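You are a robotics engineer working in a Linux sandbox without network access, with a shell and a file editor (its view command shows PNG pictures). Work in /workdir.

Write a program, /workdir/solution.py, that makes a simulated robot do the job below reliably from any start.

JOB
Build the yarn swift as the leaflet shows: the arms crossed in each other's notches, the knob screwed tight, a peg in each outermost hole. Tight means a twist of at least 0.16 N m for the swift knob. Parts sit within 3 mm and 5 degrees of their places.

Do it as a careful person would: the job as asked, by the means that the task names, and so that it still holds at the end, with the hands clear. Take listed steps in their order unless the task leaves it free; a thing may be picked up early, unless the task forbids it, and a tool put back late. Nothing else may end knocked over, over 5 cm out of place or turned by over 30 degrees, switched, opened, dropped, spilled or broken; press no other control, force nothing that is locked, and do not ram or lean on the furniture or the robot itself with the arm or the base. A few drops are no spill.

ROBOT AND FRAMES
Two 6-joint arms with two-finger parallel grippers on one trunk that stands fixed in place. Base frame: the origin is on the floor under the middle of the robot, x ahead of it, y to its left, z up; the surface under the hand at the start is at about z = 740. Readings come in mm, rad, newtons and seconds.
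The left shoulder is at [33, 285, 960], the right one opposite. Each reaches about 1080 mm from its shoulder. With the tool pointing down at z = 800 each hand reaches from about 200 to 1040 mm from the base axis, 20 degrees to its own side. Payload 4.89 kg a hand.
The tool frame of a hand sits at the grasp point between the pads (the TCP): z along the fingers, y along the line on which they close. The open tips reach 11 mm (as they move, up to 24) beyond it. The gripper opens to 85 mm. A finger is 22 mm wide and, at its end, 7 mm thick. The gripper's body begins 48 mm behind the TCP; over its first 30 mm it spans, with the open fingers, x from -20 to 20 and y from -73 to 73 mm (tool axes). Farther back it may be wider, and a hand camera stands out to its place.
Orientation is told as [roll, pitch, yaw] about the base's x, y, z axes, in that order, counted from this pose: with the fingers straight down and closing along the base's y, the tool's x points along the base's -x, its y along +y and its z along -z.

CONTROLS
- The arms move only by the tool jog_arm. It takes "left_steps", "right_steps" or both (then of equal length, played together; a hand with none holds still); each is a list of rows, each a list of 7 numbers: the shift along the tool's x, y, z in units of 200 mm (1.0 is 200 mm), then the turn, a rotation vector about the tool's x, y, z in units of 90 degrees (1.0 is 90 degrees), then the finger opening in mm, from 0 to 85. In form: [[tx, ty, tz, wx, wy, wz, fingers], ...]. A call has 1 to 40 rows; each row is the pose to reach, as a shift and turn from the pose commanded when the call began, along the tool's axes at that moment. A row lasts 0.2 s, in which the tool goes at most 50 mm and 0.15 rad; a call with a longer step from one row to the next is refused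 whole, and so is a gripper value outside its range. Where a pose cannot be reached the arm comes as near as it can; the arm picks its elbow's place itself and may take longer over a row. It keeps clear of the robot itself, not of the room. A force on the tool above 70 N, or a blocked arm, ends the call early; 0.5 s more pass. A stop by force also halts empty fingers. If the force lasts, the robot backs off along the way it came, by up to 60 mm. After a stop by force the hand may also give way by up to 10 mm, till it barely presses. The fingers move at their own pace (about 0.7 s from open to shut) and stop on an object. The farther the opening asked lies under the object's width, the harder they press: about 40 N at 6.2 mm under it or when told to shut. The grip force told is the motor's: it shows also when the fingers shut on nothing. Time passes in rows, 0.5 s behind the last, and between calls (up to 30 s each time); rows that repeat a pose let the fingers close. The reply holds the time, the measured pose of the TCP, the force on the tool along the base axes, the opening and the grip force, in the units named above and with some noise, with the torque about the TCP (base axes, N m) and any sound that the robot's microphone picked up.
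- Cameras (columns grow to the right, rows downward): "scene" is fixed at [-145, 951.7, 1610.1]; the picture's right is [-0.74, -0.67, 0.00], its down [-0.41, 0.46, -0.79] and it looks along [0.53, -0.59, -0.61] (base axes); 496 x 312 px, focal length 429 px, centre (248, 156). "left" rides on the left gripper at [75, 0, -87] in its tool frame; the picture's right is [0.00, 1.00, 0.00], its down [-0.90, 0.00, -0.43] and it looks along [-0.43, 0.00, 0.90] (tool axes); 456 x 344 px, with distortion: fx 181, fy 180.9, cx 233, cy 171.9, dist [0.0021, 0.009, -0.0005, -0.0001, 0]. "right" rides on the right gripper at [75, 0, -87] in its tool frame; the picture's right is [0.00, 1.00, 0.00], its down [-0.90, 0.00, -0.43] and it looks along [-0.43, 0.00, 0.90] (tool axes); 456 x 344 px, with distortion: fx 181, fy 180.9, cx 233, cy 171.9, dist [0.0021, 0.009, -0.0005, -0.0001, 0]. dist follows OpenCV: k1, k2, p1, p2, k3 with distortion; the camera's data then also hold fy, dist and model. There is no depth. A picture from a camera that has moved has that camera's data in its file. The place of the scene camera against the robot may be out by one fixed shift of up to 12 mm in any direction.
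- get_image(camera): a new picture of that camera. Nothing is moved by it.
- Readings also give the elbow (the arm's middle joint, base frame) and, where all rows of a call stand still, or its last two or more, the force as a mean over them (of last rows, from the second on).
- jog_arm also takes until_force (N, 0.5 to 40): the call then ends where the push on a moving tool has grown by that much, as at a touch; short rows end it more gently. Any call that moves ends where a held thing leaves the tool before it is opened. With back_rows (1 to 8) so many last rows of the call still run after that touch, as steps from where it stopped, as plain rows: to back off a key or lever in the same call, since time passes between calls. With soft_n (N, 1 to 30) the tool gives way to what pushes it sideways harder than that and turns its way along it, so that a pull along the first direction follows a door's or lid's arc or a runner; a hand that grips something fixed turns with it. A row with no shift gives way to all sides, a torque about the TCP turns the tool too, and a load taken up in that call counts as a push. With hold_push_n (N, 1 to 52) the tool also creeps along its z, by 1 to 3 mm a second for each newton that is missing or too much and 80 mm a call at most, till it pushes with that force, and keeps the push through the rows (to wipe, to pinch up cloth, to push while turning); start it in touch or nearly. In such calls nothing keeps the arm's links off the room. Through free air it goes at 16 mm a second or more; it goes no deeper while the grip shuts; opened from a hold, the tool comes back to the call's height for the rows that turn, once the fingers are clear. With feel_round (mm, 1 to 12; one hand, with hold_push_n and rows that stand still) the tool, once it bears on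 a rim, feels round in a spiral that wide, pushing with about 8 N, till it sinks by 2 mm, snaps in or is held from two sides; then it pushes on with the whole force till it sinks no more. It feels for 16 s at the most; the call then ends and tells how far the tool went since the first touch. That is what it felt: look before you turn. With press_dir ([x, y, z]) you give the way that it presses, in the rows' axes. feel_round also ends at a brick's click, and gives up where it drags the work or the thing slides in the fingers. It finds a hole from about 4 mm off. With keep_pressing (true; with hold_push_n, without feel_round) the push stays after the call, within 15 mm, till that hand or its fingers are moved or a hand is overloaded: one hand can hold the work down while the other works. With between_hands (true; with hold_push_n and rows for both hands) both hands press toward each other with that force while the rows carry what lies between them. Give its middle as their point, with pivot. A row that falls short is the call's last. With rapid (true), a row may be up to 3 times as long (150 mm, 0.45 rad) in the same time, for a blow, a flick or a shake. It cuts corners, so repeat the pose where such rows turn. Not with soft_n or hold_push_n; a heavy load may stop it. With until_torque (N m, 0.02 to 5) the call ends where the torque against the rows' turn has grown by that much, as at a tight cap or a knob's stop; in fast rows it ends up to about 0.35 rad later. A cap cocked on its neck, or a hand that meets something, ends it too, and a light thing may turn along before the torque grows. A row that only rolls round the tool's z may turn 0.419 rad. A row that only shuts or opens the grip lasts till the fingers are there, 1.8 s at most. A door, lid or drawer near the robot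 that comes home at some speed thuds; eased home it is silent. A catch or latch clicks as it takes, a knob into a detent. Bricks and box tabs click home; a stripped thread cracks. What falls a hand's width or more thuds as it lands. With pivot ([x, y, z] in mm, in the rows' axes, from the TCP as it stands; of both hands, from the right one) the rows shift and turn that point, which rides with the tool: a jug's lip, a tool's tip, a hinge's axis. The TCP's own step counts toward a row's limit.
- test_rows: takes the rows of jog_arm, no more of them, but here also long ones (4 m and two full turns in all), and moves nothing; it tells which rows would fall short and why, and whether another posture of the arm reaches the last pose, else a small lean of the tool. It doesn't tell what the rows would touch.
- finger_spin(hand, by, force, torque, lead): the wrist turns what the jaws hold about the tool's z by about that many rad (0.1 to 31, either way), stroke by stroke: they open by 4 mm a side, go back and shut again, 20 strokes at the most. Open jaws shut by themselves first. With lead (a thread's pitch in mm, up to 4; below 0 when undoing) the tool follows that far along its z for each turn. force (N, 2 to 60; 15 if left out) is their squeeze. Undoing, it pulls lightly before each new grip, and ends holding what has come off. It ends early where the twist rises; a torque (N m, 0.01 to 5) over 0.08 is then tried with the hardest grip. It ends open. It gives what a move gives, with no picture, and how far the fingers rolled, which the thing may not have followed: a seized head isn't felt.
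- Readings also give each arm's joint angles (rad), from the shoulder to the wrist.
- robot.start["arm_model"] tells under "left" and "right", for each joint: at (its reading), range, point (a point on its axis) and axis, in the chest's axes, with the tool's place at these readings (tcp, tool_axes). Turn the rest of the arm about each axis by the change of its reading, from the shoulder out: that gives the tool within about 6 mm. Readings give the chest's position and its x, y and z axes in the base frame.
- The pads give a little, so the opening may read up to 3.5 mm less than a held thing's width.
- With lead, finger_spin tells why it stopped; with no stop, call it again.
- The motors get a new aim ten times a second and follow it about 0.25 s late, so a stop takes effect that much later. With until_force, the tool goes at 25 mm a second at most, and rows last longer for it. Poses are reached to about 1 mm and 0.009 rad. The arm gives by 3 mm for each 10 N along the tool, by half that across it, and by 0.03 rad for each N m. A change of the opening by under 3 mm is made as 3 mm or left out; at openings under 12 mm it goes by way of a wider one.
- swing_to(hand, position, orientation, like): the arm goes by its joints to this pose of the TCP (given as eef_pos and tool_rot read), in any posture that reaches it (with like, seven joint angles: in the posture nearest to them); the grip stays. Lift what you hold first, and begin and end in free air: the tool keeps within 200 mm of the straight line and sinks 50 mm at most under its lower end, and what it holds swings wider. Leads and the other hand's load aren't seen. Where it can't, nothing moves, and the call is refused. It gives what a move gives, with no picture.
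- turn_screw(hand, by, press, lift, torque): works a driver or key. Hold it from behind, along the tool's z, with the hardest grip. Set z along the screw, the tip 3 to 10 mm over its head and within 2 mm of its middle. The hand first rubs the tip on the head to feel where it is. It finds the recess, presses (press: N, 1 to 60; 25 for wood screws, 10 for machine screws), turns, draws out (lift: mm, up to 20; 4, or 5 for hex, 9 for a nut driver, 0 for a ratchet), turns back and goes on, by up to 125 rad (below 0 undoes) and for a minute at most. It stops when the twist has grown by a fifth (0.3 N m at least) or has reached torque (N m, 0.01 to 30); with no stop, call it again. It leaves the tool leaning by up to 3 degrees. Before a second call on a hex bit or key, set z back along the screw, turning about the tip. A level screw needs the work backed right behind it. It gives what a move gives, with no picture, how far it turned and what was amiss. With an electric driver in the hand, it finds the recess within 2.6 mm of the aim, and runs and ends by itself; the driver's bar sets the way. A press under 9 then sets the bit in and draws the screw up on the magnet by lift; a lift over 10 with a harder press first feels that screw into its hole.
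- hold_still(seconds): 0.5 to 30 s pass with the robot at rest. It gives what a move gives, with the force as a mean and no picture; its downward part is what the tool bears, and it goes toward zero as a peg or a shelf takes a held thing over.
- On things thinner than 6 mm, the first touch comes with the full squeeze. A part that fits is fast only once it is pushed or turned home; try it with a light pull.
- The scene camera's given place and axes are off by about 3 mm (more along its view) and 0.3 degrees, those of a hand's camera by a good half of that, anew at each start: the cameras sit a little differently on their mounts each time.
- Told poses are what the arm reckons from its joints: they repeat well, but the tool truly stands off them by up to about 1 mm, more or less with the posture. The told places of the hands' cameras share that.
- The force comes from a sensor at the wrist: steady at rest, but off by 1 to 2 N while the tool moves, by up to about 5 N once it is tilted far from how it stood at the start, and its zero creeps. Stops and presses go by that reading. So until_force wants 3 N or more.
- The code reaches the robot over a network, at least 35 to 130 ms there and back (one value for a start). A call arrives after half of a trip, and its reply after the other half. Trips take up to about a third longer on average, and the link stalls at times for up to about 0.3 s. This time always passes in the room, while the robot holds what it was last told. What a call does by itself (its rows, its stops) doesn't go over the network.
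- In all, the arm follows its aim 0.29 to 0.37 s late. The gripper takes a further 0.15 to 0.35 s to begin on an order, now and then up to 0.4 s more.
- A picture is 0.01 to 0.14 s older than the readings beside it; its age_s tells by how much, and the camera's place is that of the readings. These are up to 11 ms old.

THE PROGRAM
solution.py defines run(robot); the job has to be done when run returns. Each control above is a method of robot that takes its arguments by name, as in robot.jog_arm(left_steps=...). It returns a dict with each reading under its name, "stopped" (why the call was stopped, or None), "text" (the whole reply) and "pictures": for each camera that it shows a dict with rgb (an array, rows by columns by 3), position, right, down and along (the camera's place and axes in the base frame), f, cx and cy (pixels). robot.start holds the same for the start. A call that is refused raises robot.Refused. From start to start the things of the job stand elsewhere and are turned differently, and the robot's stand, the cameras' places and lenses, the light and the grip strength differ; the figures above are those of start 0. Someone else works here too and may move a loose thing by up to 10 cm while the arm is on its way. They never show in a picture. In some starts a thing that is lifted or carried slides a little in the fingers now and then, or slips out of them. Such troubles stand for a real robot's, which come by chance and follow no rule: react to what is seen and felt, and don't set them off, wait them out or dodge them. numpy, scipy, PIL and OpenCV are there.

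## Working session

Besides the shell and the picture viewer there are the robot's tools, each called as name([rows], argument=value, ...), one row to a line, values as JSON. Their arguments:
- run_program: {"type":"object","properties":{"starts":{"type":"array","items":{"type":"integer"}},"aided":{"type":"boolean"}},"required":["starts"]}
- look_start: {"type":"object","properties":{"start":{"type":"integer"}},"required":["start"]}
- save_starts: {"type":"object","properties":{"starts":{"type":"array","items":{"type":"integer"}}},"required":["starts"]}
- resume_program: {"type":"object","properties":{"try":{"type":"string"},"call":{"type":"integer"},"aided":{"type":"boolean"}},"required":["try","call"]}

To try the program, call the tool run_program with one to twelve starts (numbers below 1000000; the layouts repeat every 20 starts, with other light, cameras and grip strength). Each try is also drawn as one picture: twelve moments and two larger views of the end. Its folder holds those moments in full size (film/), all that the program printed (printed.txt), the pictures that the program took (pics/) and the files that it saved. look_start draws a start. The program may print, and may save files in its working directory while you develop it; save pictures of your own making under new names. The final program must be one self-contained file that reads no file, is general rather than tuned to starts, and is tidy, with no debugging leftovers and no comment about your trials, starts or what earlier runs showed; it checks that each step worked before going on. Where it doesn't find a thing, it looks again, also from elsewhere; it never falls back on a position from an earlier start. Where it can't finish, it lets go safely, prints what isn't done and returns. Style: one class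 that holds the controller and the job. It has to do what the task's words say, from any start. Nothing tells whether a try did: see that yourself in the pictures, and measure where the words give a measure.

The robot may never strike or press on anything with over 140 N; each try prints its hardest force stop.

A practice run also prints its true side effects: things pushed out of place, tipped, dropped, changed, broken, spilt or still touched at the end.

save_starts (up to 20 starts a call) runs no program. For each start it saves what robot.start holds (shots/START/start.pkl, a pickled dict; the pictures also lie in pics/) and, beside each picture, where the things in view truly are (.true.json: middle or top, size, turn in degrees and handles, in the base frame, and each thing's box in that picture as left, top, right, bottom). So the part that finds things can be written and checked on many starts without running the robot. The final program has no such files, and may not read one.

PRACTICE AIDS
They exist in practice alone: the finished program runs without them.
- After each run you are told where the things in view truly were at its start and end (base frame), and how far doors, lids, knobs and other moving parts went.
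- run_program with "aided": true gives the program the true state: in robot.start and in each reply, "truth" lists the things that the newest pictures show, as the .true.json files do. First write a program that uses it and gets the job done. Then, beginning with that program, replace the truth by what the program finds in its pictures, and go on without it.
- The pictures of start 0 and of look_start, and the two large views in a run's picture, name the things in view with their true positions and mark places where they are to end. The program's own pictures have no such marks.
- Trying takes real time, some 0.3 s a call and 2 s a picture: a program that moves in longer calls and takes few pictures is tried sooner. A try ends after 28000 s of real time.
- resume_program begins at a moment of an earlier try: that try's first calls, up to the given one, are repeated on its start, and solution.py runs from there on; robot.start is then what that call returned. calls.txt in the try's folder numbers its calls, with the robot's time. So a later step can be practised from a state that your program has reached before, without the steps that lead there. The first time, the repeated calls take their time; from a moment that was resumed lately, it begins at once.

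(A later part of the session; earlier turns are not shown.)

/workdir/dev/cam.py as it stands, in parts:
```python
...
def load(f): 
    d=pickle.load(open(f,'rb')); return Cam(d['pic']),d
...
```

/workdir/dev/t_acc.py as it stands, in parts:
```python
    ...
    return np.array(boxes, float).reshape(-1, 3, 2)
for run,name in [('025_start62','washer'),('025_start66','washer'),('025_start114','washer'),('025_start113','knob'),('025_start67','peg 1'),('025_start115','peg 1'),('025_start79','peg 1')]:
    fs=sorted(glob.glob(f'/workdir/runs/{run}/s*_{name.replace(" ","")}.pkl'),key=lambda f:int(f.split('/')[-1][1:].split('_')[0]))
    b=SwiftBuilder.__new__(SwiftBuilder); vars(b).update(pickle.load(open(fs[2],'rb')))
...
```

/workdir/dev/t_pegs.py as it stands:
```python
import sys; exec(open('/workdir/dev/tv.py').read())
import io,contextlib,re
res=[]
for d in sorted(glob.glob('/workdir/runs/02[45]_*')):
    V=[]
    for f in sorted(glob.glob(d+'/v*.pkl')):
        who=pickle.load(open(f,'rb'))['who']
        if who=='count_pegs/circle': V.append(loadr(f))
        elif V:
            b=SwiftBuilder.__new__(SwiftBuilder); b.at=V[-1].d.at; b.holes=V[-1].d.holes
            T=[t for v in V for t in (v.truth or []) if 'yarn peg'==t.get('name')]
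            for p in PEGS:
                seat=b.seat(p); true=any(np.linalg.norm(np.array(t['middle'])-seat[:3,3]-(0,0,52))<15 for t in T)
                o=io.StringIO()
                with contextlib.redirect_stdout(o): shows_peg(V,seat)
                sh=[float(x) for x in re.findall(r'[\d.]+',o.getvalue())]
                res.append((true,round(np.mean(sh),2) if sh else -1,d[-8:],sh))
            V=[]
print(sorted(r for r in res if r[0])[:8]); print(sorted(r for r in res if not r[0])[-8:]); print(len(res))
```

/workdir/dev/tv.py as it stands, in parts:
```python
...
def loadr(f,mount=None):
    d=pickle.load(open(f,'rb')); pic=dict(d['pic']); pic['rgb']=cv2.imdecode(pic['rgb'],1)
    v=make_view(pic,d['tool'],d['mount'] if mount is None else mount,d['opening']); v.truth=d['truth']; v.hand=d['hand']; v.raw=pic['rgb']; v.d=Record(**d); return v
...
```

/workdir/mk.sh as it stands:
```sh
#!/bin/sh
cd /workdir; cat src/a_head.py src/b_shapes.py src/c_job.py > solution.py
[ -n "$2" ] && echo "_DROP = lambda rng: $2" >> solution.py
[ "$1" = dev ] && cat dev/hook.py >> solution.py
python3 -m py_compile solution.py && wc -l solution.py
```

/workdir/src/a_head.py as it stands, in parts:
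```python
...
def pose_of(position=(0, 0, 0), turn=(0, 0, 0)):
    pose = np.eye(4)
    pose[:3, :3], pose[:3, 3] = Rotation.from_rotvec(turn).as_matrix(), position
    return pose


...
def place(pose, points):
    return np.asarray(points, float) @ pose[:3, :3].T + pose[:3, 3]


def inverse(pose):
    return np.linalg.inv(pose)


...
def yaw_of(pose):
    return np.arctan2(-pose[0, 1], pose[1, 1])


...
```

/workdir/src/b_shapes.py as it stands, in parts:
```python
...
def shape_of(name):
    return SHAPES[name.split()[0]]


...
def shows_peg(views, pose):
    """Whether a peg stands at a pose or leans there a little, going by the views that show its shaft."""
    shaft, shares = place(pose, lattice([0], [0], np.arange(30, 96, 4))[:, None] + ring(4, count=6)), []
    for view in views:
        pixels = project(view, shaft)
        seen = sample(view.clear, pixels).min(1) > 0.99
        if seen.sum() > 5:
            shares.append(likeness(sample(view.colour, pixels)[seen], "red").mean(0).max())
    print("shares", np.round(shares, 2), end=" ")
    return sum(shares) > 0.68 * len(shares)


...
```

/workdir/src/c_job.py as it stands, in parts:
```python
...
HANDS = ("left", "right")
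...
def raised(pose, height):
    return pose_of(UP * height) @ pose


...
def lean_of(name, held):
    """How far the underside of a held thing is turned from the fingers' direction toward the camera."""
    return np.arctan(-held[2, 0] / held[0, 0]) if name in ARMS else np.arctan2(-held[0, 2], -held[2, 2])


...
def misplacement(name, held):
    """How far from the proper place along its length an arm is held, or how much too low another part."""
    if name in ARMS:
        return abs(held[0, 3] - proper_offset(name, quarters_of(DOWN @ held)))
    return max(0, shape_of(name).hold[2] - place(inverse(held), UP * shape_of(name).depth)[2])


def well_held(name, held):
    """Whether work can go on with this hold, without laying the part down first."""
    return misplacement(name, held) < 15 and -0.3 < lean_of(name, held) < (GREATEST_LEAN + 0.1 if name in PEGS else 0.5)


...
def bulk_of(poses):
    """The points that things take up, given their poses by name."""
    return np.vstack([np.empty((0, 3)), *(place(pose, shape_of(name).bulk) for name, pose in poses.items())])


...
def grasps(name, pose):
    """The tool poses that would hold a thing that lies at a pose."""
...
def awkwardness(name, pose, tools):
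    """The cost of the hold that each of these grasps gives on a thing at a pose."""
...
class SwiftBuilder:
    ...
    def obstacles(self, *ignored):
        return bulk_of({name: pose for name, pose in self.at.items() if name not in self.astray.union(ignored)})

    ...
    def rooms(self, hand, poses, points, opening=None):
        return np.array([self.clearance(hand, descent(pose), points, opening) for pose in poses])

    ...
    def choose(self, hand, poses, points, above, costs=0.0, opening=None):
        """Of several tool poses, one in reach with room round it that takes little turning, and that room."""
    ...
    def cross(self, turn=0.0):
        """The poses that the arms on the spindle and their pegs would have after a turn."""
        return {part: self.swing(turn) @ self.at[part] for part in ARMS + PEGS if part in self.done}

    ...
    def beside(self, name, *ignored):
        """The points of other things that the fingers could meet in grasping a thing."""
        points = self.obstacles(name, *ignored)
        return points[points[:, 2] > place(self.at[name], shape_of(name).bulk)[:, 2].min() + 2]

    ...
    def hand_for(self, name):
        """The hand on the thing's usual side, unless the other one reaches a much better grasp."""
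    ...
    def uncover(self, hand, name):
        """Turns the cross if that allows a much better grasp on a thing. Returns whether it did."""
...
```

```bash
cd /workdir; sed -i "s/t\['middle'\]/t['centre']/" dev/t_pegs.py; python3 dev/t_pegs.py | sed 's/np.float64//g'
cat > dev/t_unc.py <<'E'
import sys; exec(open('/workdir/dev/tv.py').read())
import pickle,time
class B(SwiftBuilder):
    def follows(s,h,p): return True
    def make_way(s,h): pass
    def travel(s,*a): raise StopIteration
for run,name in [('025_start62','washer'),('025_start66','washer'),('025_start114','washer'),('025_start113','knob'),('025_start67','peg 1'),('025_start115','peg 1'),('025_start79','peg 1'),('025_start71','peg 1'),('025_start116','peg 1')]:
    fs=sorted(glob.glob(f'/workdir/runs/{run}/s*_{name.replace(" ","")}.pkl'),key=lambda f:int(f.split('/')[-1][1:].split('_')[0]))
    b=B.__new__(B); vars(b).update(pickle.load(open(fs[2],'rb'))); b.astray.discard(name)
    t0=time.time(); hand=b.hand_for(name)
    def best():
        tools=grasps(name,b.at[name]); g,room=b.choose(hand,tools,b.beside(name),100,awkwardness(name,b.at[name],tools),shape_of(name).width+10)
        held=inverse(g)@b.at[name]; return f'room {room:.1f} yaw {yaw_of(g):.2f} lean {lean_of(name,held):.2f} mis {misplacement(name,held):.0f} z {place(inverse(held),(0,0,15))[2]:.0f} {well_held(name,held)}'
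    a=best(); o=b.turn_cross; T=[0]
    import builtins; pr=print
    def print(*x,**k): T[0]=x[1]
    try: b.uncover(hand,name)
    except StopIteration: pass
    print=pr; b.at.update(b.cross(T[0]))
    print(run,name,hand,a,'| turn',T[0],'|',best(),round(time.time()-t0,1))
E
python3 dev/t_unc.py
```

```text
[(True, (0.84), '_start78', [0.68, 1.0]), (True, (0.86), '_start78', [0.72, 1.0]), (True, (0.86), '_start78', [0.73, 1.0]), (True, (0.88), '_start78', [0.75, 1.0]), (True, (0.88), '_start78', [0.77, 1.0]), (True, (0.88), '_start78', [0.77, 1.0]), (True, (0.89), '_start78', [0.78, 1.0]), (True, (0.9), '_start78', [0.8, 1.0])]
[(False, (0.03), '_start79', [0.0, 0.09, 0.0]), (False, (0.03), '_start79', [0.0, 0.1, 0.0]), (False, (0.03), '_start79', [0.0, 0.1, 0.0]), (False, (0.03), '_start79', [0.0, 0.1, 0.0]), (False, (0.03), '_start79', [0.0, 0.1, 0.0]), (False, (0.05), '_start67', [0.1, 0.0]), (False, (0.09), 'start116', [0.0, 0.18]), (False, (0.12), '_start72', [0.24, 0.0])]
284
025_start62 washer right room 4.6 yaw -1.57 lean -0.25 mis 0 z 12 True | turn -0.5 | room 20.1 yaw -1.57 lean 0.00 mis 0 z 10 True 2.6
025_start66 washer right room 0.0 yaw 1.32 lean 0.00 mis 0 z 9 True | turn 0.0 | room 0.0 yaw 1.32 lean 0.00 mis 0 z 9 True 0.3
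025_start114 washer right room 0.0 yaw -0.00 lean 0.00 mis 0 z 8 True | turn 0.0 | room 0.0 yaw -0.00 lean 0.00 mis 0 z 8 True 2.8
025_start113 knob right room 2.7 yaw -0.40 lean -1.57 mis 0 z 22 False | turn 0.8 | room 8.0 yaw -0.40 lean -1.97 mis 0 z 22 False 0.4
025_start67 peg 1 right room 0.0 yaw 2.29 lean 0.75 mis 5 z 55 True | turn -0.4 | room 3.0 yaw -0.85 lean -1.15 mis 0 z 75 False 1.0
025_start115 peg 1 right room 0.0 yaw 1.76 lean 0.75 mis 5 z 55 True | turn -0.2 | room 4.3 yaw 1.76 lean 0.75 mis 0 z 77 True 1.0
025_start79 peg 1 right room 10.9 yaw -0.12 lean -1.95 mis 0 z 89 False | turn 0.0 | room 10.9 yaw -0.12 lean -1.95 mis 0 z 89 False 1.1
025_start71 peg 1 right room 9.6 yaw 1.04 lean 0.75 mis 5 z 55 True | turn 0.0 | room 9.6 yaw 1.04 lean 0.75 mis 5 z 55 True 0.3
025_start116 peg 1 right room 8.0 yaw 1.05 lean 0.75 mis 5 z 55 True | turn 0.0 | room 8.0 yaw 1.05 lean 0.75 mis 5 z 55 True 0.3
```

```bash
cd /workdir; sed -i 's/return sum(shares) > 0.68 \* len(shares)/return sum(shares) > 0.55 * len(shares)/' src/b_shapes.py; ./mk.sh dev '{n: rng.uniform(0.15, 0.7) for n in ("bush", "washer", "knob", "peg 1")}'; python3 -m pyflakes solution.py 2>/dev/null | head
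```

```text
1555 solution.py
```

run_program(starts=[62,66,67,71,78,79,113,114,115,116], aided=true)

```text
start 62: the program ran to its end; ended at 782 s after 593 calls; force stops 0; side effects: none; picture: runs/029_start62/film.png
truly, at the start (base frame, mm): 
truly, at the end (base frame, mm): swift foot middle [655.0, -29.0, 786.0], turned 43.0 degrees; bearing bush middle [655.0, -28.0, 791.0], turned -170.0 degrees; swift arm middle [656.0, -29.0, 806.0], turned -111.0 degrees; swift arm middle [656.0, -29.0, 806.0], turned -20.0 degrees; brass washer middle [656.0, -29.0, 817.0], turned -93.0 degrees; yarn peg middle [598.0, -178.0, 851.0], turned -126.0 degrees; yarn peg middle [807.0, -83.0, 850.0], turned -127.0 degrees; yarn peg middle [506.0, 26.0, 852.0], turned -90.0 degrees; yarn peg middle [714.0, 120.0, 851.0], turned 173.0 degrees; swift knob middle [655.0, -29.0, 835.0], turned 178.0 degrees
bush the bush is not in the fingers | washer the washer is not in the fingers | knob the knob is not in the fingers | knob the knob has to be laid down first | peg 1 the peg 1 is not in the fingers END t 782.0 12

start 66: the program ran to its end; ended at 963 s after 764 calls; force stops 0; side effects: none; picture: runs/029_start66/film.png
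truly, at the start (base frame, mm): 
truly, at the end (base frame, mm): swift foot middle [453.0, 68.0, 786.0], turned 117.0 degrees; swift arm middle [452.0, 68.0, 806.0], turned 15.0 degrees; swift arm middle [452.0, 68.0, 806.0], turned -74.0 degrees; brass washer middle [453.0, 68.0, 817.0], turned -167.0 degrees; yarn peg middle [498.0, -85.0, 851.0], turned -91.0 degrees; yarn peg middle [298.0, 27.0, 851.0], turned -76.0 degrees; yarn peg middle [607.0, 109.0, 851.0], turned -146.0 degrees; yarn peg middle [407.0, 222.0, 851.0], turned -147.0 degrees; swift knob middle [453.0, 68.0, 835.0], turned -164.0 degrees
bush the bush is not in the fingers | washer the washer is not in the fingers | knob the knob is not in the fingers | knob the knob has to be laid down first | peg 1 the peg 1 is not in the fingers | peg 1 the peg 1 has to be laid down first END t 963.2 12

start 67: the program ran to its end; ended at 1183 s after 1015 calls; force stops 0; side effects: none; picture: runs/029_start67/film.png
truly, at the start (base frame, mm): 
truly, at the end (base frame, mm): swift foot middle [600.0, 34.0, 786.0], turned 67.0 degrees; swift arm middle [599.0, 34.0, 806.0], turned 70.0 degrees; swift arm middle [599.0, 34.0, 806.0], turned -20.0 degrees; brass washer middle [511.0, -190.0, 747.0], turned -37.0 degrees; yarn peg middle [684.0, -114.0, 799.0], turned -89.0 degrees; yarn peg middle [685.0, -159.0, 799.0], turned -89.0 degrees; yarn peg middle [686.0, -204.0, 799.0], turned -89.0 degrees; yarn peg middle [687.0, -249.0, 799.0], turned -89.0 degrees; swift knob middle [490.0, -383.0, 754.0], turned 100.0 degrees
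bush the bush is not in the fingers | washer the washer is not in the fingers | washer there is no room to grasp the washer | washer there is no room to grasp the washer | washer there is no room to grasp the washer | washer there is no room to grasp the washer | washer there is no room to grasp the washer | washer there is no room to grasp the washer | washer there is no room to grasp the washer Stopped. Not done: washer, knob, tightening, peg 0, peg 1, peg 2, peg 3, last look
END t 1182.7 4

start 71: the program ran to its end; ended at 961 s after 701 calls; force stops 0; side effects: none; picture: runs/029_start71/film.png
truly, at the start (base frame, mm): swift foot middle [638.0, 61.0, 786.0], turned 160.0 degrees; bearing bush middle [662.0, -103.0, 746.0], turned 173.0 degrees; swift arm middle [583.0, 213.0, 749.0], turned -172.0 degrees; swift arm middle [725.0, 324.0, 749.0], turned 5.0 degrees; brass washer middle [493.0, -247.0, 758.0], turned -117.0 degrees; yarn peg middle [712.0, -245.0, 799.0], turned -95.0 degrees; yarn peg middle [708.0, -290.0, 799.0], turned -95.0 degrees; yarn peg middle [705.0, -335.0, 799.0], turned -95.0 degrees; yarn peg middle [701.0, -380.0, 799.0], turned -95.0 degrees; swift knob middle [621.0, -410.0, 754.0], turned 70.0 degrees; fittings board middle [493.0, -247.0, 748.0], turned -117.0 degrees; yarn peg block middle [706.0, -312.0, 751.0], turned -95.0 degrees
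truly, at the end (base frame, mm): swift foot middle [608.0, 51.0, 786.0], turned 158.0 degrees; swift arm middle [608.0, 51.0, 806.0], turned 173.0 degrees; swift arm middle [608.0, 50.0, 806.0], turned 83.0 degrees; brass washer middle [608.0, 51.0, 817.0], turned -132.0 degrees; yarn peg middle [589.0, -108.0, 850.0], turned -81.0 degrees; yarn peg middle [767.0, 32.0, 851.0], turned -89.0 degrees; yarn peg middle [449.0, 68.0, 851.0], turned 29.0 degrees; yarn peg middle [627.0, 209.0, 852.0], turned -172.0 degrees; swift knob middle [608.0, 51.0, 835.0], turned 0.0 degrees
bush the bush is not in the fingers | washer the washer is not in the fingers | knob the knob is not in the fingers | knob the knob has to be laid down first | knob the knob has to be laid down first | peg 1 the peg 1 is not in the fingers | peg 1 the peg 1 has to be laid down first END t 960.8 12

start 78: the program ran to its end; ended at 1189 s after 1076 calls; force stops 0; side effects: none; picture: runs/029_start78/film.png
truly, at the start (base frame, mm): 
truly, at the end (base frame, mm): swift foot middle [658.0, -108.0, 786.0], turned -147.0 degrees; swift arm middle [658.0, -108.0, 806.0], turned 68.0 degrees; swift arm middle [658.0, -108.0, 806.0], turned -20.0 degrees; brass washer middle [658.0, -108.0, 817.0], turned 6.0 degrees; yarn peg middle [653.0, -265.0, 799.0], turned -93.0 degrees; yarn peg middle [651.0, -310.0, 799.0], turned -93.0 degrees; yarn peg middle [679.0, 17.0, 748.0], turned -60.0 degrees; yarn peg middle [717.0, 40.0, 851.0], turned -169.0 degrees; swift knob middle [658.0, -108.0, 835.0], turned -170.0 degrees; fittings board middle [432.0, -346.0, 748.0], turned -108.0 degrees
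bush the bush is not in the fingers | washer the washer is not in the fingers | knob the knob is not in the fingers | knob the fingers did not get hold of the knob | knob the fingers did not get hold of the knob | knob the fingers did not get hold of the knob | knob the fingers did not get hold of the knob | knob the knob has to be laid down first | peg 1 the peg 1 is not in the fingers | peg 1 there is no room to grasp the peg 1 | peg 1 there is no room to grasp the peg 1 | peg 1 there is no ro Stopped. Not done: peg 1, peg 2, peg 3, last look
END t 1188.8 8

start 79: the program ran to its end; ended at 880 s after 661 calls; force stops 0; side effects: none; picture: runs/029_start79/film.png
truly, at the start (base frame, mm): 
truly, at the end (base frame, mm): swift foot middle [588.0, -48.0, 786.0], turned 10.0 degrees; bearing bush middle [589.0, -48.0, 791.0], turned 111.0 degrees; swift arm middle [589.0, -48.0, 806.0], turned -137.0 degrees; swift arm middle [588.0, -48.0, 806.0], turned -46.0 degrees; brass washer middle [588.0, -48.0, 817.0], turned -35.0 degrees; yarn peg middle [700.0, -163.0, 851.0], turned -60.0 degrees; yarn peg middle [471.0, -157.0, 851.0], turned -39.0 degrees; yarn peg middle [706.0, 61.0, 851.0], turned 46.0 degrees; yarn peg middle [477.0, 66.0, 851.0], turned 58.0 degrees; swift knob middle [588.0, -48.0, 835.0], turned -147.0 degrees; fittings board middle [460.0, -353.0, 748.0], turned -83.0 degrees
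bush the bush is not in the fingers | washer the washer is not in the fingers | knob the knob is not in the fingers | knob the knob has to be laid down first | peg 1 the peg 1 is not in the fingers | peg 1 the peg 1 has to be laid down first END t 880.1 12

start 113: the program ran to its end; ended at 564 s after 586 calls; force stops 0; side effects: none; picture: runs/029_start113/film.png
truly, at the start (base frame, mm): swift foot middle [491.0, -3.0, 786.0], turned -74.0 degrees; bearing bush middle [405.0, -177.0, 746.0], turned -39.0 degrees; swift arm middle [458.0, 159.0, 749.0], turned 5.0 degrees; swift arm middle [460.0, 330.0, 749.0], turned 3.0 degrees; brass washer middle [300.0, -316.0, 758.0], turned -92.0 degrees; yarn peg middle [589.0, -355.0, 799.0], turned -117.0 degrees; yarn peg middle [568.0, -395.0, 799.0], turned -117.0 degrees; yarn peg middle [547.0, -435.0, 799.0], turned -117.0 degrees; yarn peg middle [527.0, -475.0, 799.0], turned -117.0 degrees; swift knob middle [319.0, -492.0, 754.0], turned 27.0 degrees; yarn peg block middle [558.0, -415.0, 751.0], turned -117.0 degrees; leaflet middle [802.0, -152.0, 873.0], turned -88.0 degrees; fittings board middle [300.0, -316.0, 748.0], turned -92.0 degrees
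truly, at the end (base frame, mm): swift foot middle [491.0, -3.0, 786.0], turned -74.0 degrees; swift arm middle [491.0, -3.0, 806.0], turned 40.0 degrees; swift arm middle [491.0, -3.0, 806.0], turned -50.0 degrees; brass washer middle [491.0, -4.0, 817.0], turned -43.0 degrees; yarn peg middle [589.0, -355.0, 799.0], turned -117.0 degrees; yarn peg middle [568.0, -395.0, 799.0], turned -117.0 degrees; yarn peg middle [547.0, -435.0, 799.0], turned -117.0 degrees; yarn peg middle [527.0, -475.0, 799.0], turned -117.0 degrees; swift knob middle [410.0, -35.0, 754.0], turned 43.0 degrees; yarn peg block middle [558.0, -415.0, 751.0], turned -117.0 degrees; fittings board middle [300.0, -316.0, 748.0], turned -92.0 degrees
bush the bush is not in the fingers | bush the bush is not in the fingers | washer the washer is not in the fingers | knob the knob is not in the fingers | knob there is no room to grasp the knob | knob there is no room to grasp the knob | knob there is no room to grasp the knob | knob there is no room to grasp the knob | knob there is no room to grasp the knob | knob there is no room to grasp the knob | knob there is no room to grasp the knob Stopped. Not done: knob, tightening, peg 0, peg 1, peg 2, peg 3, last look
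END t 564.1 5

start 114: the program ran to its end; ended at 835 s after 742 calls; force stops 0; side effects: none; picture: runs/029_start114/film.png
truly, at the start (base frame, mm): swift foot middle [375.0, 70.0, 786.0], turned -121.0 degrees; bearing bush middle [438.0, -110.0, 746.0], turned 179.0 degrees; swift arm middle [550.0, 247.0, 749.0], turned 5.0 degrees; swift arm middle [481.0, 348.0, 749.0], turned -6.0 degrees; brass washer middle [309.0, -337.0, 758.0], turned -97.0 degrees; yarn peg middle [510.0, -237.0, 799.0], turned -105.0 degrees; yarn peg middle [498.0, -280.0, 799.0], turned -105.0 degrees; yarn peg middle [487.0, -324.0, 799.0], turned -105.0 degrees; yarn peg middle [475.0, -368.0, 799.0], turned -105.0 degrees; swift knob middle [504.0, -90.0, 754.0], turned -171.0 degrees; yarn peg block middle [492.0, -302.0, 751.0], turned -105.0 degrees; leaflet middle [715.0, -99.0, 873.0], turned -78.0 degrees; cotton reel middle [796.0, -570.0, 768.0], turned -90.0 degrees; cotton reel middle [846.0, -500.0, 768.0], turned -90.0 degrees; fittings board middle [309.0, -337.0, 748.0], turned -97.0 degrees
truly, at the end (base frame, mm): swift foot middle [375.0, 70.0, 786.0], turned -121.0 degrees; swift arm middle [375.0, 69.0, 806.0], turned -121.0 degrees; swift arm middle [375.0, 69.0, 806.0], turned 151.0 degrees; brass washer middle [249.0, 14.0, 755.0], turned 166.0 degrees; yarn peg middle [510.0, -237.0, 799.0], turned -105.0 degrees; yarn peg middle [498.0, -280.0, 799.0], turned -105.0 degrees; yarn peg middle [487.0, -324.0, 799.0], turned -105.0 degrees; yarn peg middle [475.0, -368.0, 799.0], turned -105.0 degrees; swift knob middle [504.0, -90.0, 754.0], turned -171.0 degrees; fittings board middle [309.0, -337.0, 748.0],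 turned -97.0 degrees
bush the bush is not in the fingers | washer the washer is not in the fingers | washer the washer was not found | washer the washer was not found | washer the washer was not found | washer the washer was not found | washer the washer was not found | washer the washer was not found | washer the washer was not found Stopped. Not done: washer, knob, tightening, peg 0, peg 1, peg 2, peg 3, last look
END t 834.8 4

start 115: the program ran to its end; ended at 1022 s after 793 calls; force stops 0; side effects: none; picture: runs/029_start115/film.png
truly, at the start (base frame, mm): swift foot middle [489.0, -93.0, 786.0], turned 175.0 degrees; bearing bush middle [399.0, -468.0, 746.0], turned 85.0 degrees; swift arm middle [442.0, 198.0, 749.0], turned 1.0 degrees; swift arm middle [490.0, 293.0, 749.0], turned -6.0 degrees; brass washer middle [354.0, -284.0, 758.0], turned -93.0 degrees; yarn peg middle [485.0, -278.0, 799.0], turned -93.0 degrees; yarn peg middle [483.0, -323.0, 799.0], turned -93.0 degrees; yarn peg middle [480.0, -368.0, 799.0], turned -93.0 degrees; yarn peg middle [477.0, -413.0, 799.0], turned -93.0 degrees; swift knob middle [291.0, -35.0, 754.0], turned -52.0 degrees; leaflet middle [771.0, 21.0, 873.0], turned -97.0 degrees; yarn peg block middle [481.0, -346.0, 751.0], turned -93.0 degrees; cotton reel middle [796.0, -570.0, 768.0], turned -90.0 degrees; cotton reel middle [846.0, -500.0, 768.0], turned -90.0 degrees; fittings board middle [354.0, -284.0, 748.0], turned -93.0 degrees
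truly, at the end (base frame, mm): swift foot middle [488.0, -94.0, 786.0], turned 172.0 degrees; bearing bush middle [488.0, -94.0, 791.0], turned 75.0 degrees; swift arm middle [488.0, -94.0, 806.0], turned 24.0 degrees; swift arm middle [488.0, -94.0, 806.0], turned -65.0 degrees; yarn peg middle [555.0, -238.0, 851.0], turned -111.0 degrees; yarn peg middle [342.0, -159.0, 851.0], turned -51.0 degrees; yarn peg middle [634.0, -28.0, 851.0], turned 41.0 degrees; yarn peg middle [420.0, 51.0, 851.0], turned -169.0 degrees; swift knob middle [488.0, -94.0, 835.0], turned -168.0 degrees; yarn peg block middle [482.0, -346.0, 751.0], turned -93.0 degrees; fittings board middle [354.0, -284.0, 748.0], turned -93.0 degrees
bush the bush is not in the fingers | lower the lower is not in the fingers | washer the washer is not in the fingers | knob the knob is not in the fingers | knob the knob has to be laid down first | knob a place is out of the right hand's reach | peg 1 the peg 1 is not in the fingers END t 1022.2 12

start 116: the program ran to its end; ended at 777 s after 657 calls; force stops 0; side effects: none; picture: runs/029_start116/film.png
truly, at the start (base frame, mm): swift foot middle [420.0, 168.0, 786.0], turned 106.0 degrees; bearing bush middle [570.0, 122.0, 746.0], turned 21.0 degrees; swift arm middle [628.0, 330.0, 749.0], turned 6.0 degrees; swift arm middle [582.0, 458.0, 749.0], turned -8.0 degrees; brass washer middle [416.0, -208.0, 758.0], turned -105.0 degrees; yarn peg middle [606.0, -195.0, 799.0], turned -83.0 degrees; yarn peg middle [611.0, -240.0, 799.0], turned -83.0 degrees; yarn peg middle [617.0, -284.0, 799.0], turned -83.0 degrees; yarn peg middle [623.0, -329.0, 799.0], turned -83.0 degrees; swift knob middle [563.0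, -130.0, 754.0], turned 130.0 degrees; yarn peg block middle [614.0, -262.0, 751.0], turned -83.0 degrees; fittings board middle [416.0, -208.0, 748.0], turned -105.0 degrees; leaflet middle [817.0, 2.0, 873.0], turned -93.0 degrees
truly, at the end (base frame, mm): swift foot middle [420.0, 168.0, 786.0], turned 103.0 degrees; swift arm middle [420.0, 169.0, 806.0], turned -5.0 degrees; swift arm middle [420.0, 169.0, 806.0], turned -93.0 degrees; brass washer middle [420.0, 168.0, 817.0], turned -169.0 degrees; yarn peg middle [410.0, 9.0, 852.0], turned -79.0 degrees; yarn peg middle [579.0, 155.0, 851.0], turned -78.0 degrees; yarn peg middle [261.0, 183.0, 851.0], turned -45.0 degrees; yarn peg middle [429.0, 328.0, 850.0], turned -147.0 degrees; swift knob middle [420.0, 168.0, 835.0], turned 165.0 degrees
bush the bush is not in the fingers | washer the washer is not in the fingers | knob the knob is not in the fingers | peg 1 the peg 1 is not in the fingers END t 776.9 12
```

```bash
cd /workdir; f(){ grep -v '^shares\|foot seen\|upper seen\|lower seen' runs/029_start$1/log.txt | sed -n "/DROP $2/,\$p" | cut -c1-230 | head -$3; echo; }; f 67 washer 24; f 113 knob 16; f 114 washer 12; f 78 knob 26;  f 78 peg 16
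```

```text
  DROP washer 2 11
SETBACK washer the washer is not in the fingers
-- washer t 266.2 call 234
washer searched near [ 510. -191.  740.] 0.94
v48rc246 v49rc250 v50rc254 washer identified [ 509.8 -190.5  744.3] [0.23 0.17 0.96] 0.87
grasp [ 515. -187.  767.] 0.64 -0.0 0.0 v51rc259 washer measured [ 509.8 -190.6  744.3] 0.95
grasp [ 515. -187.  767.] 0.64 -0.0 0.0 turn cross 0.0 -159.1 -159.1
grasp [630.  23. 823.] -0.34 0.0 5.7 v52lc267 upper measured [599.8  34.2 796.9] 0.99
grasp [630.  23. 823.] -0.35 0.0 5.9 turn cross 0.0 2.4 2.4
v53lc280 upper measured [600.   34.6 796.9] 1.0
draw out [0. 0. 0.]
grasp [ 515. -187.  767.] 0.64 -0.0 0.0 v54rc297 washer measured [ 509.6 -190.6  744.3] 0.97
grasp [ 515. -187.  767.] 0.64 -0.0 0.0 turn cross 0.0 -159.1 -159.1
SETBACK washer there is no room to grasp the washer
-- upper t 327.0 call 298
upper searched near [531. 267. 740.] 0.96
v57lc312 v58lc316 v59lc320 upper identified [530.8 270.2 739.6] [0. 0. 1.] 0.82
grasp [563. 270. 766.] 0.0 0.0 44.4 v60lc325 upper measured [530.6 270.2 739.9] 0.99
grasp [563. 270. 766.] 0.0 0.0 44.7 v61lc328 upper measured [531.  270.7 739.7] 0.96
draw out [0. 0. 0.]
v62lc337 upper in hand [-0.1  0.3 -0.2] 0.93 [-0.2  0.2  0.2] [-0.2  0.3] 0.94
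correction [-0.1  0.1 -0.2]
short 0.1 [-0.8, 1.0, 4.3] False
upper sits [-0.2 -0.4 -0.1] 0.1 0.85

  DROP knob 9 17
SETBACK knob the knob is not in the fingers
-- knob t 317.3 call 402
knob searched near [407. -39. 740.] 0.74
v62rc414 v63rc418 v64rc422 knob identified [421.4 -42.6 748.4] [-0.75  0.51  0.42] 0.97
grasp [397. -26. 767.] 2.54 0.34 0.0 v65rc427 knob measured [421.4 -42.3 748.4] 1.0
grasp [397. -26. 767.] 2.56 0.34 0.0 turn cross 0.0 -168.5 -168.5
SETBACK knob there is no room to grasp the knob
-- knob t 347.5 call 428
knob searched near [405. -36. 740.] 0.69
v68rc440 v69rc444 v70rc448 knob identified [421.2 -42.7 748.2] [-0.74  0.53  0.42] 0.98
grasp [397. -26. 767.] 2.53 0.34 0.0 v71rc453 knob measured [421.6 -42.2 748.2] 0.85
grasp [398. -26. 767.] 2.54 0.34 0.0 turn cross 0.0 -168.5 -168.5
SETBACK knob there is no room to grasp the knob
-- knob t 382.4 call 454
knob searched near [408. -38. 740.] 0.71

  DROP washer 9 14
SETBACK washer the washer is not in the fingers
-- washer t 247.5 call 259
washer sits [ 0.2 -0.8  0.9] 0.1 0.15
washer sits [ 0.3 -0.6  1.3] 0.1 0.21
washer searched near [457.  20. 812.] 0.05
v46lc281 v47rc283 v48rc285 v49lc287 v50rc289 v51lc291 washer searched table [250.  12. 758.] 0.36
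v52lc297 v53lc301 v54lc305 washer identified [251.4  15.4 739.6] [-0. -0.  1.] 0.22
washer searched table [250. -38. 812.] 0.11
turn cross -0.5 3.0 19.5
v58lc322 v59lc326 washer searched under [481. -48. 812.] 0.05
SETBACK washer the washer was not found

  DROP knob 2 12
SETBACK knob the knob is not in the fingers
-- knob t 301.1 call 349
knob searched near [ 695. -385.  740.] 0.86
v59rc361 v60rc365 v61rc369 knob identified [ 696.9 -387.2  769.4] [ 0.  0. -1.] 0.67
grasp [ 701. -387.  765.] -0.0 2.34 4.5 v62rc374 knob measured [ 697.6 -387.6  769.4] 0.83
grasp [ 702. -388.  765.] -0.0 2.34 4.9 turn cross 0.0 -20.8 -20.8
v63rc379 knob measured [ 697.9 -387.3  769.4] 0.86
SETBACK knob the fingers did not get hold of the knob
-- knob t 337.6 call 382
knob searched near [ 694. -389.  740.] 0.83
v66rc394 v67rc398 v68rc402 knob identified [ 697.2 -387.3  768.3] [-0.  0. -1.] 0.77
grasp [ 701. -387.  765.] -0.0 2.34 4.7 v69rc407 knob measured [ 697.6 -387.5  768.3] 0.86
grasp [ 702. -387.  765.] -0.0 2.34 5.0 turn cross 0.0 -20.8 -20.8
v70rc412 knob measured [ 697.9 -387.3  768.3] 0.85
SETBACK knob the fingers did not get hold of the knob
-- knob t 374.4 call 415
knob searched near [ 694. -391.  740.] 0.83
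v73rc427 v74rc431 v75rc435 knob identified [ 697.4 -387.6  768.6] [-0.  0. -1.] 0.86
grasp [ 702. -388.  765.] -0.0 2.34 4.8 v76rc440 knob measured [ 697.5 -387.4  768.6] 0.91
grasp [ 702. -387.  765.] -0.0 2.34 4.9 turn cross 0.0 -20.9 -20.9
v77rc445 knob measured [ 697.8 -387.1  768.6] 0.9
SETBACK knob the fingers did not get hold of the knob
-- knob t 411.3 call 448
knob searched near [ 694. -391.  740.] 0.84
v80rc460 v81rc464 v82rc468 knob identified [ 697.2 -387.4  768.9] [-0. -0. -1.] 0.88

  DROP peg 1 9 14
SETBACK peg 1 the peg 1 is not in the fingers
-- peg 1 t 782.3 call 625
peg 1 sits [0.9 3.  0.4] 1.1 0.18
peg 1 sits [ 1.1 -0.1  0.3] 0.1 0.02
peg 1 searched near [679.  17. 740.] 0.97
v118lc660 v119lc664 v120lc668 peg 1 identified [723.9  44.6 746.3] [-0.85 -0.53  0.02] 1.0
turn cross 0.0 3.0 3.0
grasp [669.  10. 766.] -2.58 0.75 0.0 v121rc675 peg 1 measured [723.   45.3 746.3] 1.0
grasp [668.  10. 766.] -2.58 0.75 0.0 turn cross 0.0 -71.0 -71.0
SETBACK peg 1 there is no room to grasp the peg 1
-- peg 1 t 839.6 call 696
peg 1 searched near [677.  15. 740.] 1.0
v128lc723 v129lc727 v130lc731 peg 1 identified [723.8  44.5 746.1] [-0.85 -0.53  0.02] 1.0
turn cross 0.0 3.0 3.0
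grasp [669.  10. 766.] -2.58 0.75 0.0 v131rc738 peg 1 measured [723.1  44.7 746.1] 1.0
```

```bash
cd /workdir; cat dev/t_show.py; cat dev/t_show2.py
```

```text
import sys; exec(open('/workdir/dev/tv.py').read())
ims=[]
for a in sys.argv[1:]:
    r,n=a.split(':'); v=loadr(glob.glob(f'/workdir/runs/{r}/v{int(n):03d}.pkl')[0]); d=v.d
    items=[(shape_of(k),p) for k,p in d.at.items() if shape_of(k).pieces]
    if d.load: items.append((shape_of(d.load['name']),d.tool@d.load['pose']))
    S=2; im=cv2.resize(v.raw,None,fx=S,fy=S,interpolation=cv2.INTER_CUBIC)
    for sh,p in items:
        try:
            for q in outline(v,sh,p)[1]: cv2.circle(im,tuple(np.round((q+.5)*S-.5).astype(int).tolist()),1,(255,0,0),-1)
        except Exception as e: pass
    cv2.putText(im,a,(5,18),0,.6,(255,255,0),2); ims.append(im)
    if d.load and d.truth:
        for t in d.truth:
            l=place(inverse(d.tool),t['centre'])
            if np.linalg.norm(l)<60: print(a,t['name'],'in tool',l.round(1),'tilt',t['tilt'],'model',place(d.load['pose'],(0,0,shape_of(d.load['name']).bulk[:,2].max()/2)).round(1))
sheet(ims,2)
import sys; exec(open('/workdir/dev/tv.py').read())
ims=[]
for a in sys.argv[1:]:
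    r,n=a.split(':'); v=loadr(glob.glob(f'/workdir/runs/{r}/v{int(n):03d}.pkl')[0]); d=v.d
    items=[(shape_of(k),p) for k,p in d.at.items() if shape_of(k).pieces and k not in d.astray]
    if d.load: items.append((shape_of(d.load['name']),d.tool@d.load['pose']))
    S=1.3; im=cv2.resize(v.raw,None,fx=S,fy=S,interpolation=cv2.INTER_CUBIC)
    for sh,p in items:
        try:
            for q in outline(v,sh,p)[1][::2]: im[int((q[1]+.5)*S),int((q[0]+.5)*S)]=(255,0,0)
        except Exception as e: pass
    cv2.putText(im,a,(5,18),0,.6,(255,255,0),2); ims.append(im)
sheet(ims,3)
```

```bash
cd /workdir; python3 dev/t_show2.py 029_start67:49 029_start67:51 029_start113:63 029_start113:65 029_start114:53 029_start114:54 029_start78:60 029_start78:63 029_start78:121
```

```text
(no output)
```

View /workdir/dev/a.png

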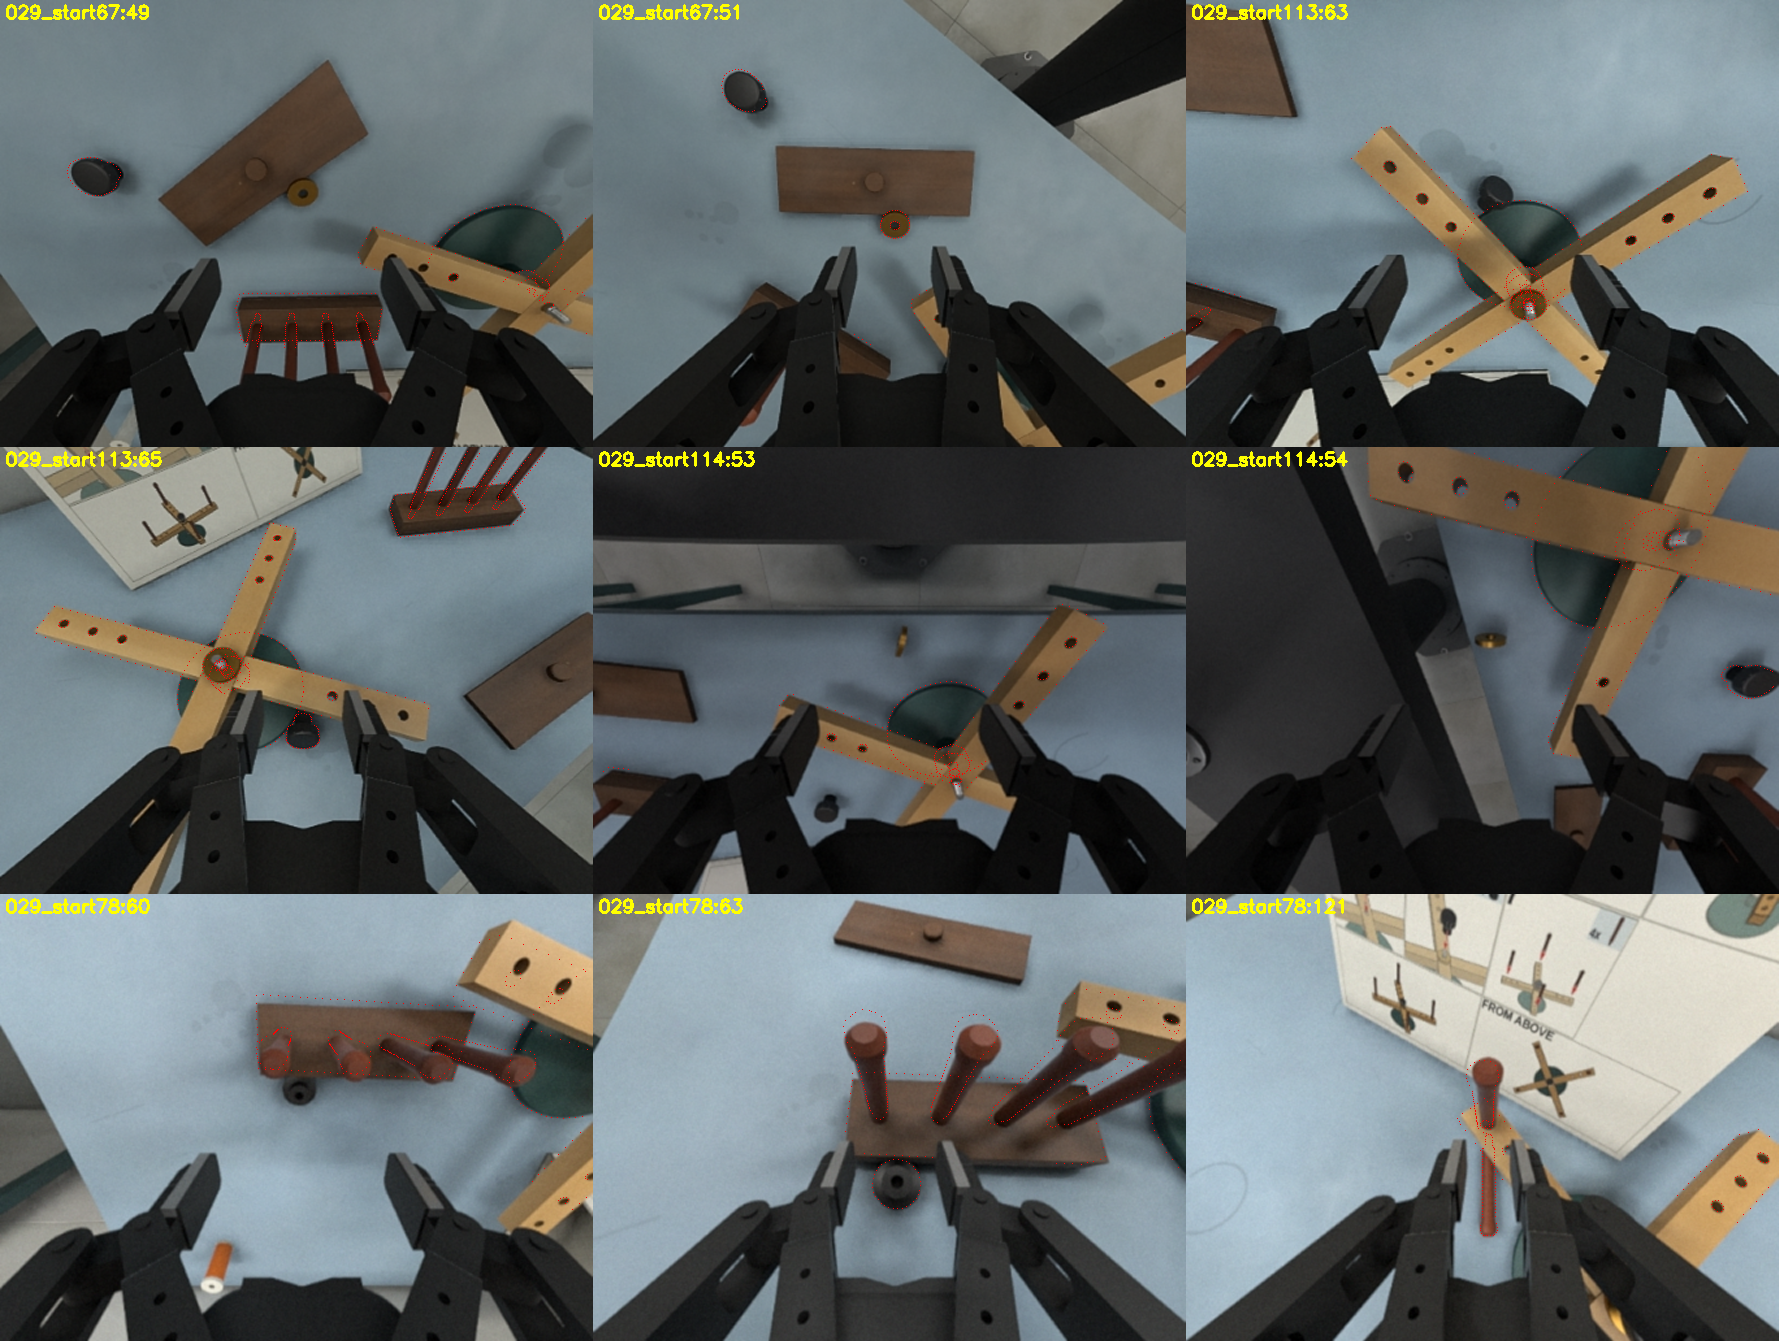

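```bash
cd /workdir; cat > dev/t_v.py <<'E'
import sys; exec(open('/workdir/dev/tv.py').read())
import pickle
for run,n,name in [('029_start67',51,'washer'),('029_start113',65,'knob'),('029_start78',63,'knob'),('029_start78',121,'peg 1')]:
    d=loadr(f'/workdir/runs/{run}/v{n:03d}.pkl').d
    b=SwiftBuilder.__new__(SwiftBuilder); b.at=d.at; b.astray=set(); b.done=set(d.done); b.load=dict.fromkeys(HANDS)
    others=cKDTree(b.obstacles(*b.done))
    print(run,name,[(round(t,1),int(others.query(bulk_of(b.cross(t)))[0].min())) for t in np.arange(-.8,.81,.1).tolist()])
    sh=shape_of(name); T=grasps(name,b.at[name])
    for dx,dz in ((0,0),(7,0),(-7,0),(0,8)):
        V=[raised(t@pose_of((dx,0,0)),dz) for t in T]
        r=b.rooms('left',V,b.beside(name,*b.cross()),sh.width+10)
        print('  ',dx,dz,'fixed',r.max().round(1),'with cross',[ (round(t,1),np.minimum(r,b.rooms('left',V,bulk_of(b.cross(t)),sh.width+10)).max().round(1).item()) for t in (-.8,-.6,-.4,-.2,0,.2,.4,.6,.8)])
E
python3 dev/t_v.py
```

```text
029_start67 washer [(-0.8, 3), (-0.7, 3), (-0.6, 2), (-0.5, 17), (-0.4, 32), (-0.3, 39), (-0.2, 49), (-0.1, 50), (-0.0, 45), (0.1, 41), (0.2, 38), (0.3, 38), (0.4, 38), (0.5, 34), (0.6, 19), (0.7, 3), (0.8, 2)]
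   0 0 fixed 0.0 with cross [(-0.8, 0.0), (-0.6, 0.0), (-0.4, 0.0), (-0.2, 0.0), (0, 0.0), (0.2, 0.0), (0.4, 0.0), (0.6, 0.0), (0.8, 0.0)]
   7 0 fixed 5.6 with cross [(-0.8, 5.6), (-0.6, 5.6), (-0.4, 5.6), (-0.2, 5.6), (0, 5.6), (0.2, 5.6), (0.4, 5.6), (0.6, 5.6), (0.8, 5.6)]
   -7 0 fixed 5.6 with cross [(-0.8, 5.6), (-0.6, 5.6), (-0.4, 5.6), (-0.2, 5.6), (0, 5.6), (0.2, 5.6), (0.4, 5.6), (0.6, 5.6), (0.8, 5.6)]
   0 8 fixed 7.2 with cross [(-0.8, 7.2), (-0.6, 7.2), (-0.4, 7.2), (-0.2, 4.7), (0, 7.2), (0.2, 7.2), (0.4, 7.2), (0.6, 7.2), (0.8, 7.2)]
029_start113 knob [(-0.8, 28), (-0.7, 25), (-0.6, 23), (-0.5, 22), (-0.4, 22), (-0.3, 22), (-0.2, 22), (-0.1, 23), (-0.0, 27), (0.1, 30), (0.2, 35), (0.3, 40), (0.4, 45), (0.5, 41), (0.6, 36), (0.7, 32), (0.8, 27)]
   0 0 fixed 0.2 with cross [(-0.8, 0.0), (-0.6, 0.0), (-0.4, 0.0), (-0.2, 0.0), (0, 0.0), (0.2, 0.2), (0.4, 0.0), (0.6, 0.0), (0.8, 0.0)]
   7 0 fixed 1.9 with cross [(-0.8, 0.0), (-0.6, 0.0), (-0.4, 0.0), (-0.2, 0.0), (0, 0.0), (0.2, 0.2), (0.4, 0.0), (0.6, 0.0), (0.8, 0.0)]
   -7 0 fixed 0.2 with cross [(-0.8, 0.0), (-0.6, 0.0), (-0.4, 0.0), (-0.2, 0.0), (0, 0.0), (0.2, 0.2), (0.4, 0.0), (0.6, 0.0), (0.8, 0.0)]
   0 8 fixed 5.8 with cross [(-0.8, 0.0), (-0.6, 0.0), (-0.4, 0.0), (-0.2, 0.0), (0, 0.6), (0.2, 5.0), (0.4, 0.0), (0.6, 0.0), (0.8, 0.0)]
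029_start78 knob [(-0.8, 3), (-0.7, 3), (-0.6, 4), (-0.5, 11), (-0.4, 19), (-0.3, 29), (-0.2, 39), (-0.1, 35), (-0.0, 22), (0.1, 7), (0.2, 2), (0.3, 2), (0.4, 2), (0.5, 1), (0.6, 2), (0.7, 1), (0.8, 2)]
   0 0 fixed 4.9 with cross [(-0.8, 4.9), (-0.6, 4.9), (-0.4, 4.9), (-0.2, 4.9), (0, 4.9), (0.2, 4.9), (0.4, 4.9), (0.6, 4.9), (0.8, 4.9)]
   7 0 fixed 0.0 with cross [(-0.8, 0.0), (-0.6, 0.0), (-0.4, 0.0), (-0.2, 0.0), (0, 0.0), (0.2, 0.0), (0.4, 0.0), (0.6, 0.0), (0.8, 0.0)]
   -7 0 fixed 7.6 with cross [(-0.8, 7.6), (-0.6, 7.6), (-0.4, 7.6), (-0.2, 7.6), (0, 7.6), (0.2, 7.6), (0.4, 7.6), (0.6, 7.6), (0.8, 7.6)]
   0 8 fixed 2.7 with cross [(-0.8, 2.7), (-0.6, 2.7), (-0.4, 2.7), (-0.2, 2.7), (0, 2.7), (0.2, 2.7), (0.4, 2.7), (0.6, 2.7), (0.8, 2.7)]
029_start78 peg 1 [(-0.8, 2), (-0.7, 3), (-0.6, 5), (-0.5, 10), (-0.4, 17), (-0.3, 26), (-0.2, 38), (-0.1, 36), (-0.0, 27), (0.1, 12), (0.2, 2), (0.3, 2), (0.4, 2), (0.5, 1), (0.6, 2), (0.7, 3), (0.8, 2)]
   0 0 fixed 40.4 with cross [(-0.8, 25.9), (-0.6, 9.0), (-0.4, 0.0), (-0.2, 0.0), (0, 0.0), (0.2, 0.0), (0.4, 1.0), (0.6, 15.9), (0.8, 21.3)]
   7 0 fixed 36.7 with cross [(-0.8, 22.5), (-0.6, 9.9), (-0.4, 1.7), (-0.2, 0.0), (0, 0.0), (0.2, 0.0), (0.4, 0.0), (0.6, 22.5), (0.8, 22.5)]
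   -7 0 fixed 44.8 with cross [(-0.8, 25.3), (-0.6, 9.2), (-0.4, 0.0), (-0.2, 0.0), (0, 0.0), (0.2, 0.0), (0.4, 1.9), (0.6, 13.0), (0.8, 23.0)]
   0 8 fixed 46.5 with cross [(-0.8, 26.8), (-0.6, 12.0), (-0.4, 6.9), (-0.2, 0.9), (0, 0.0), (0.2, 0.0), (0.4, 0.7), (0.6, 20.3), (0.8, 24.4)]
```

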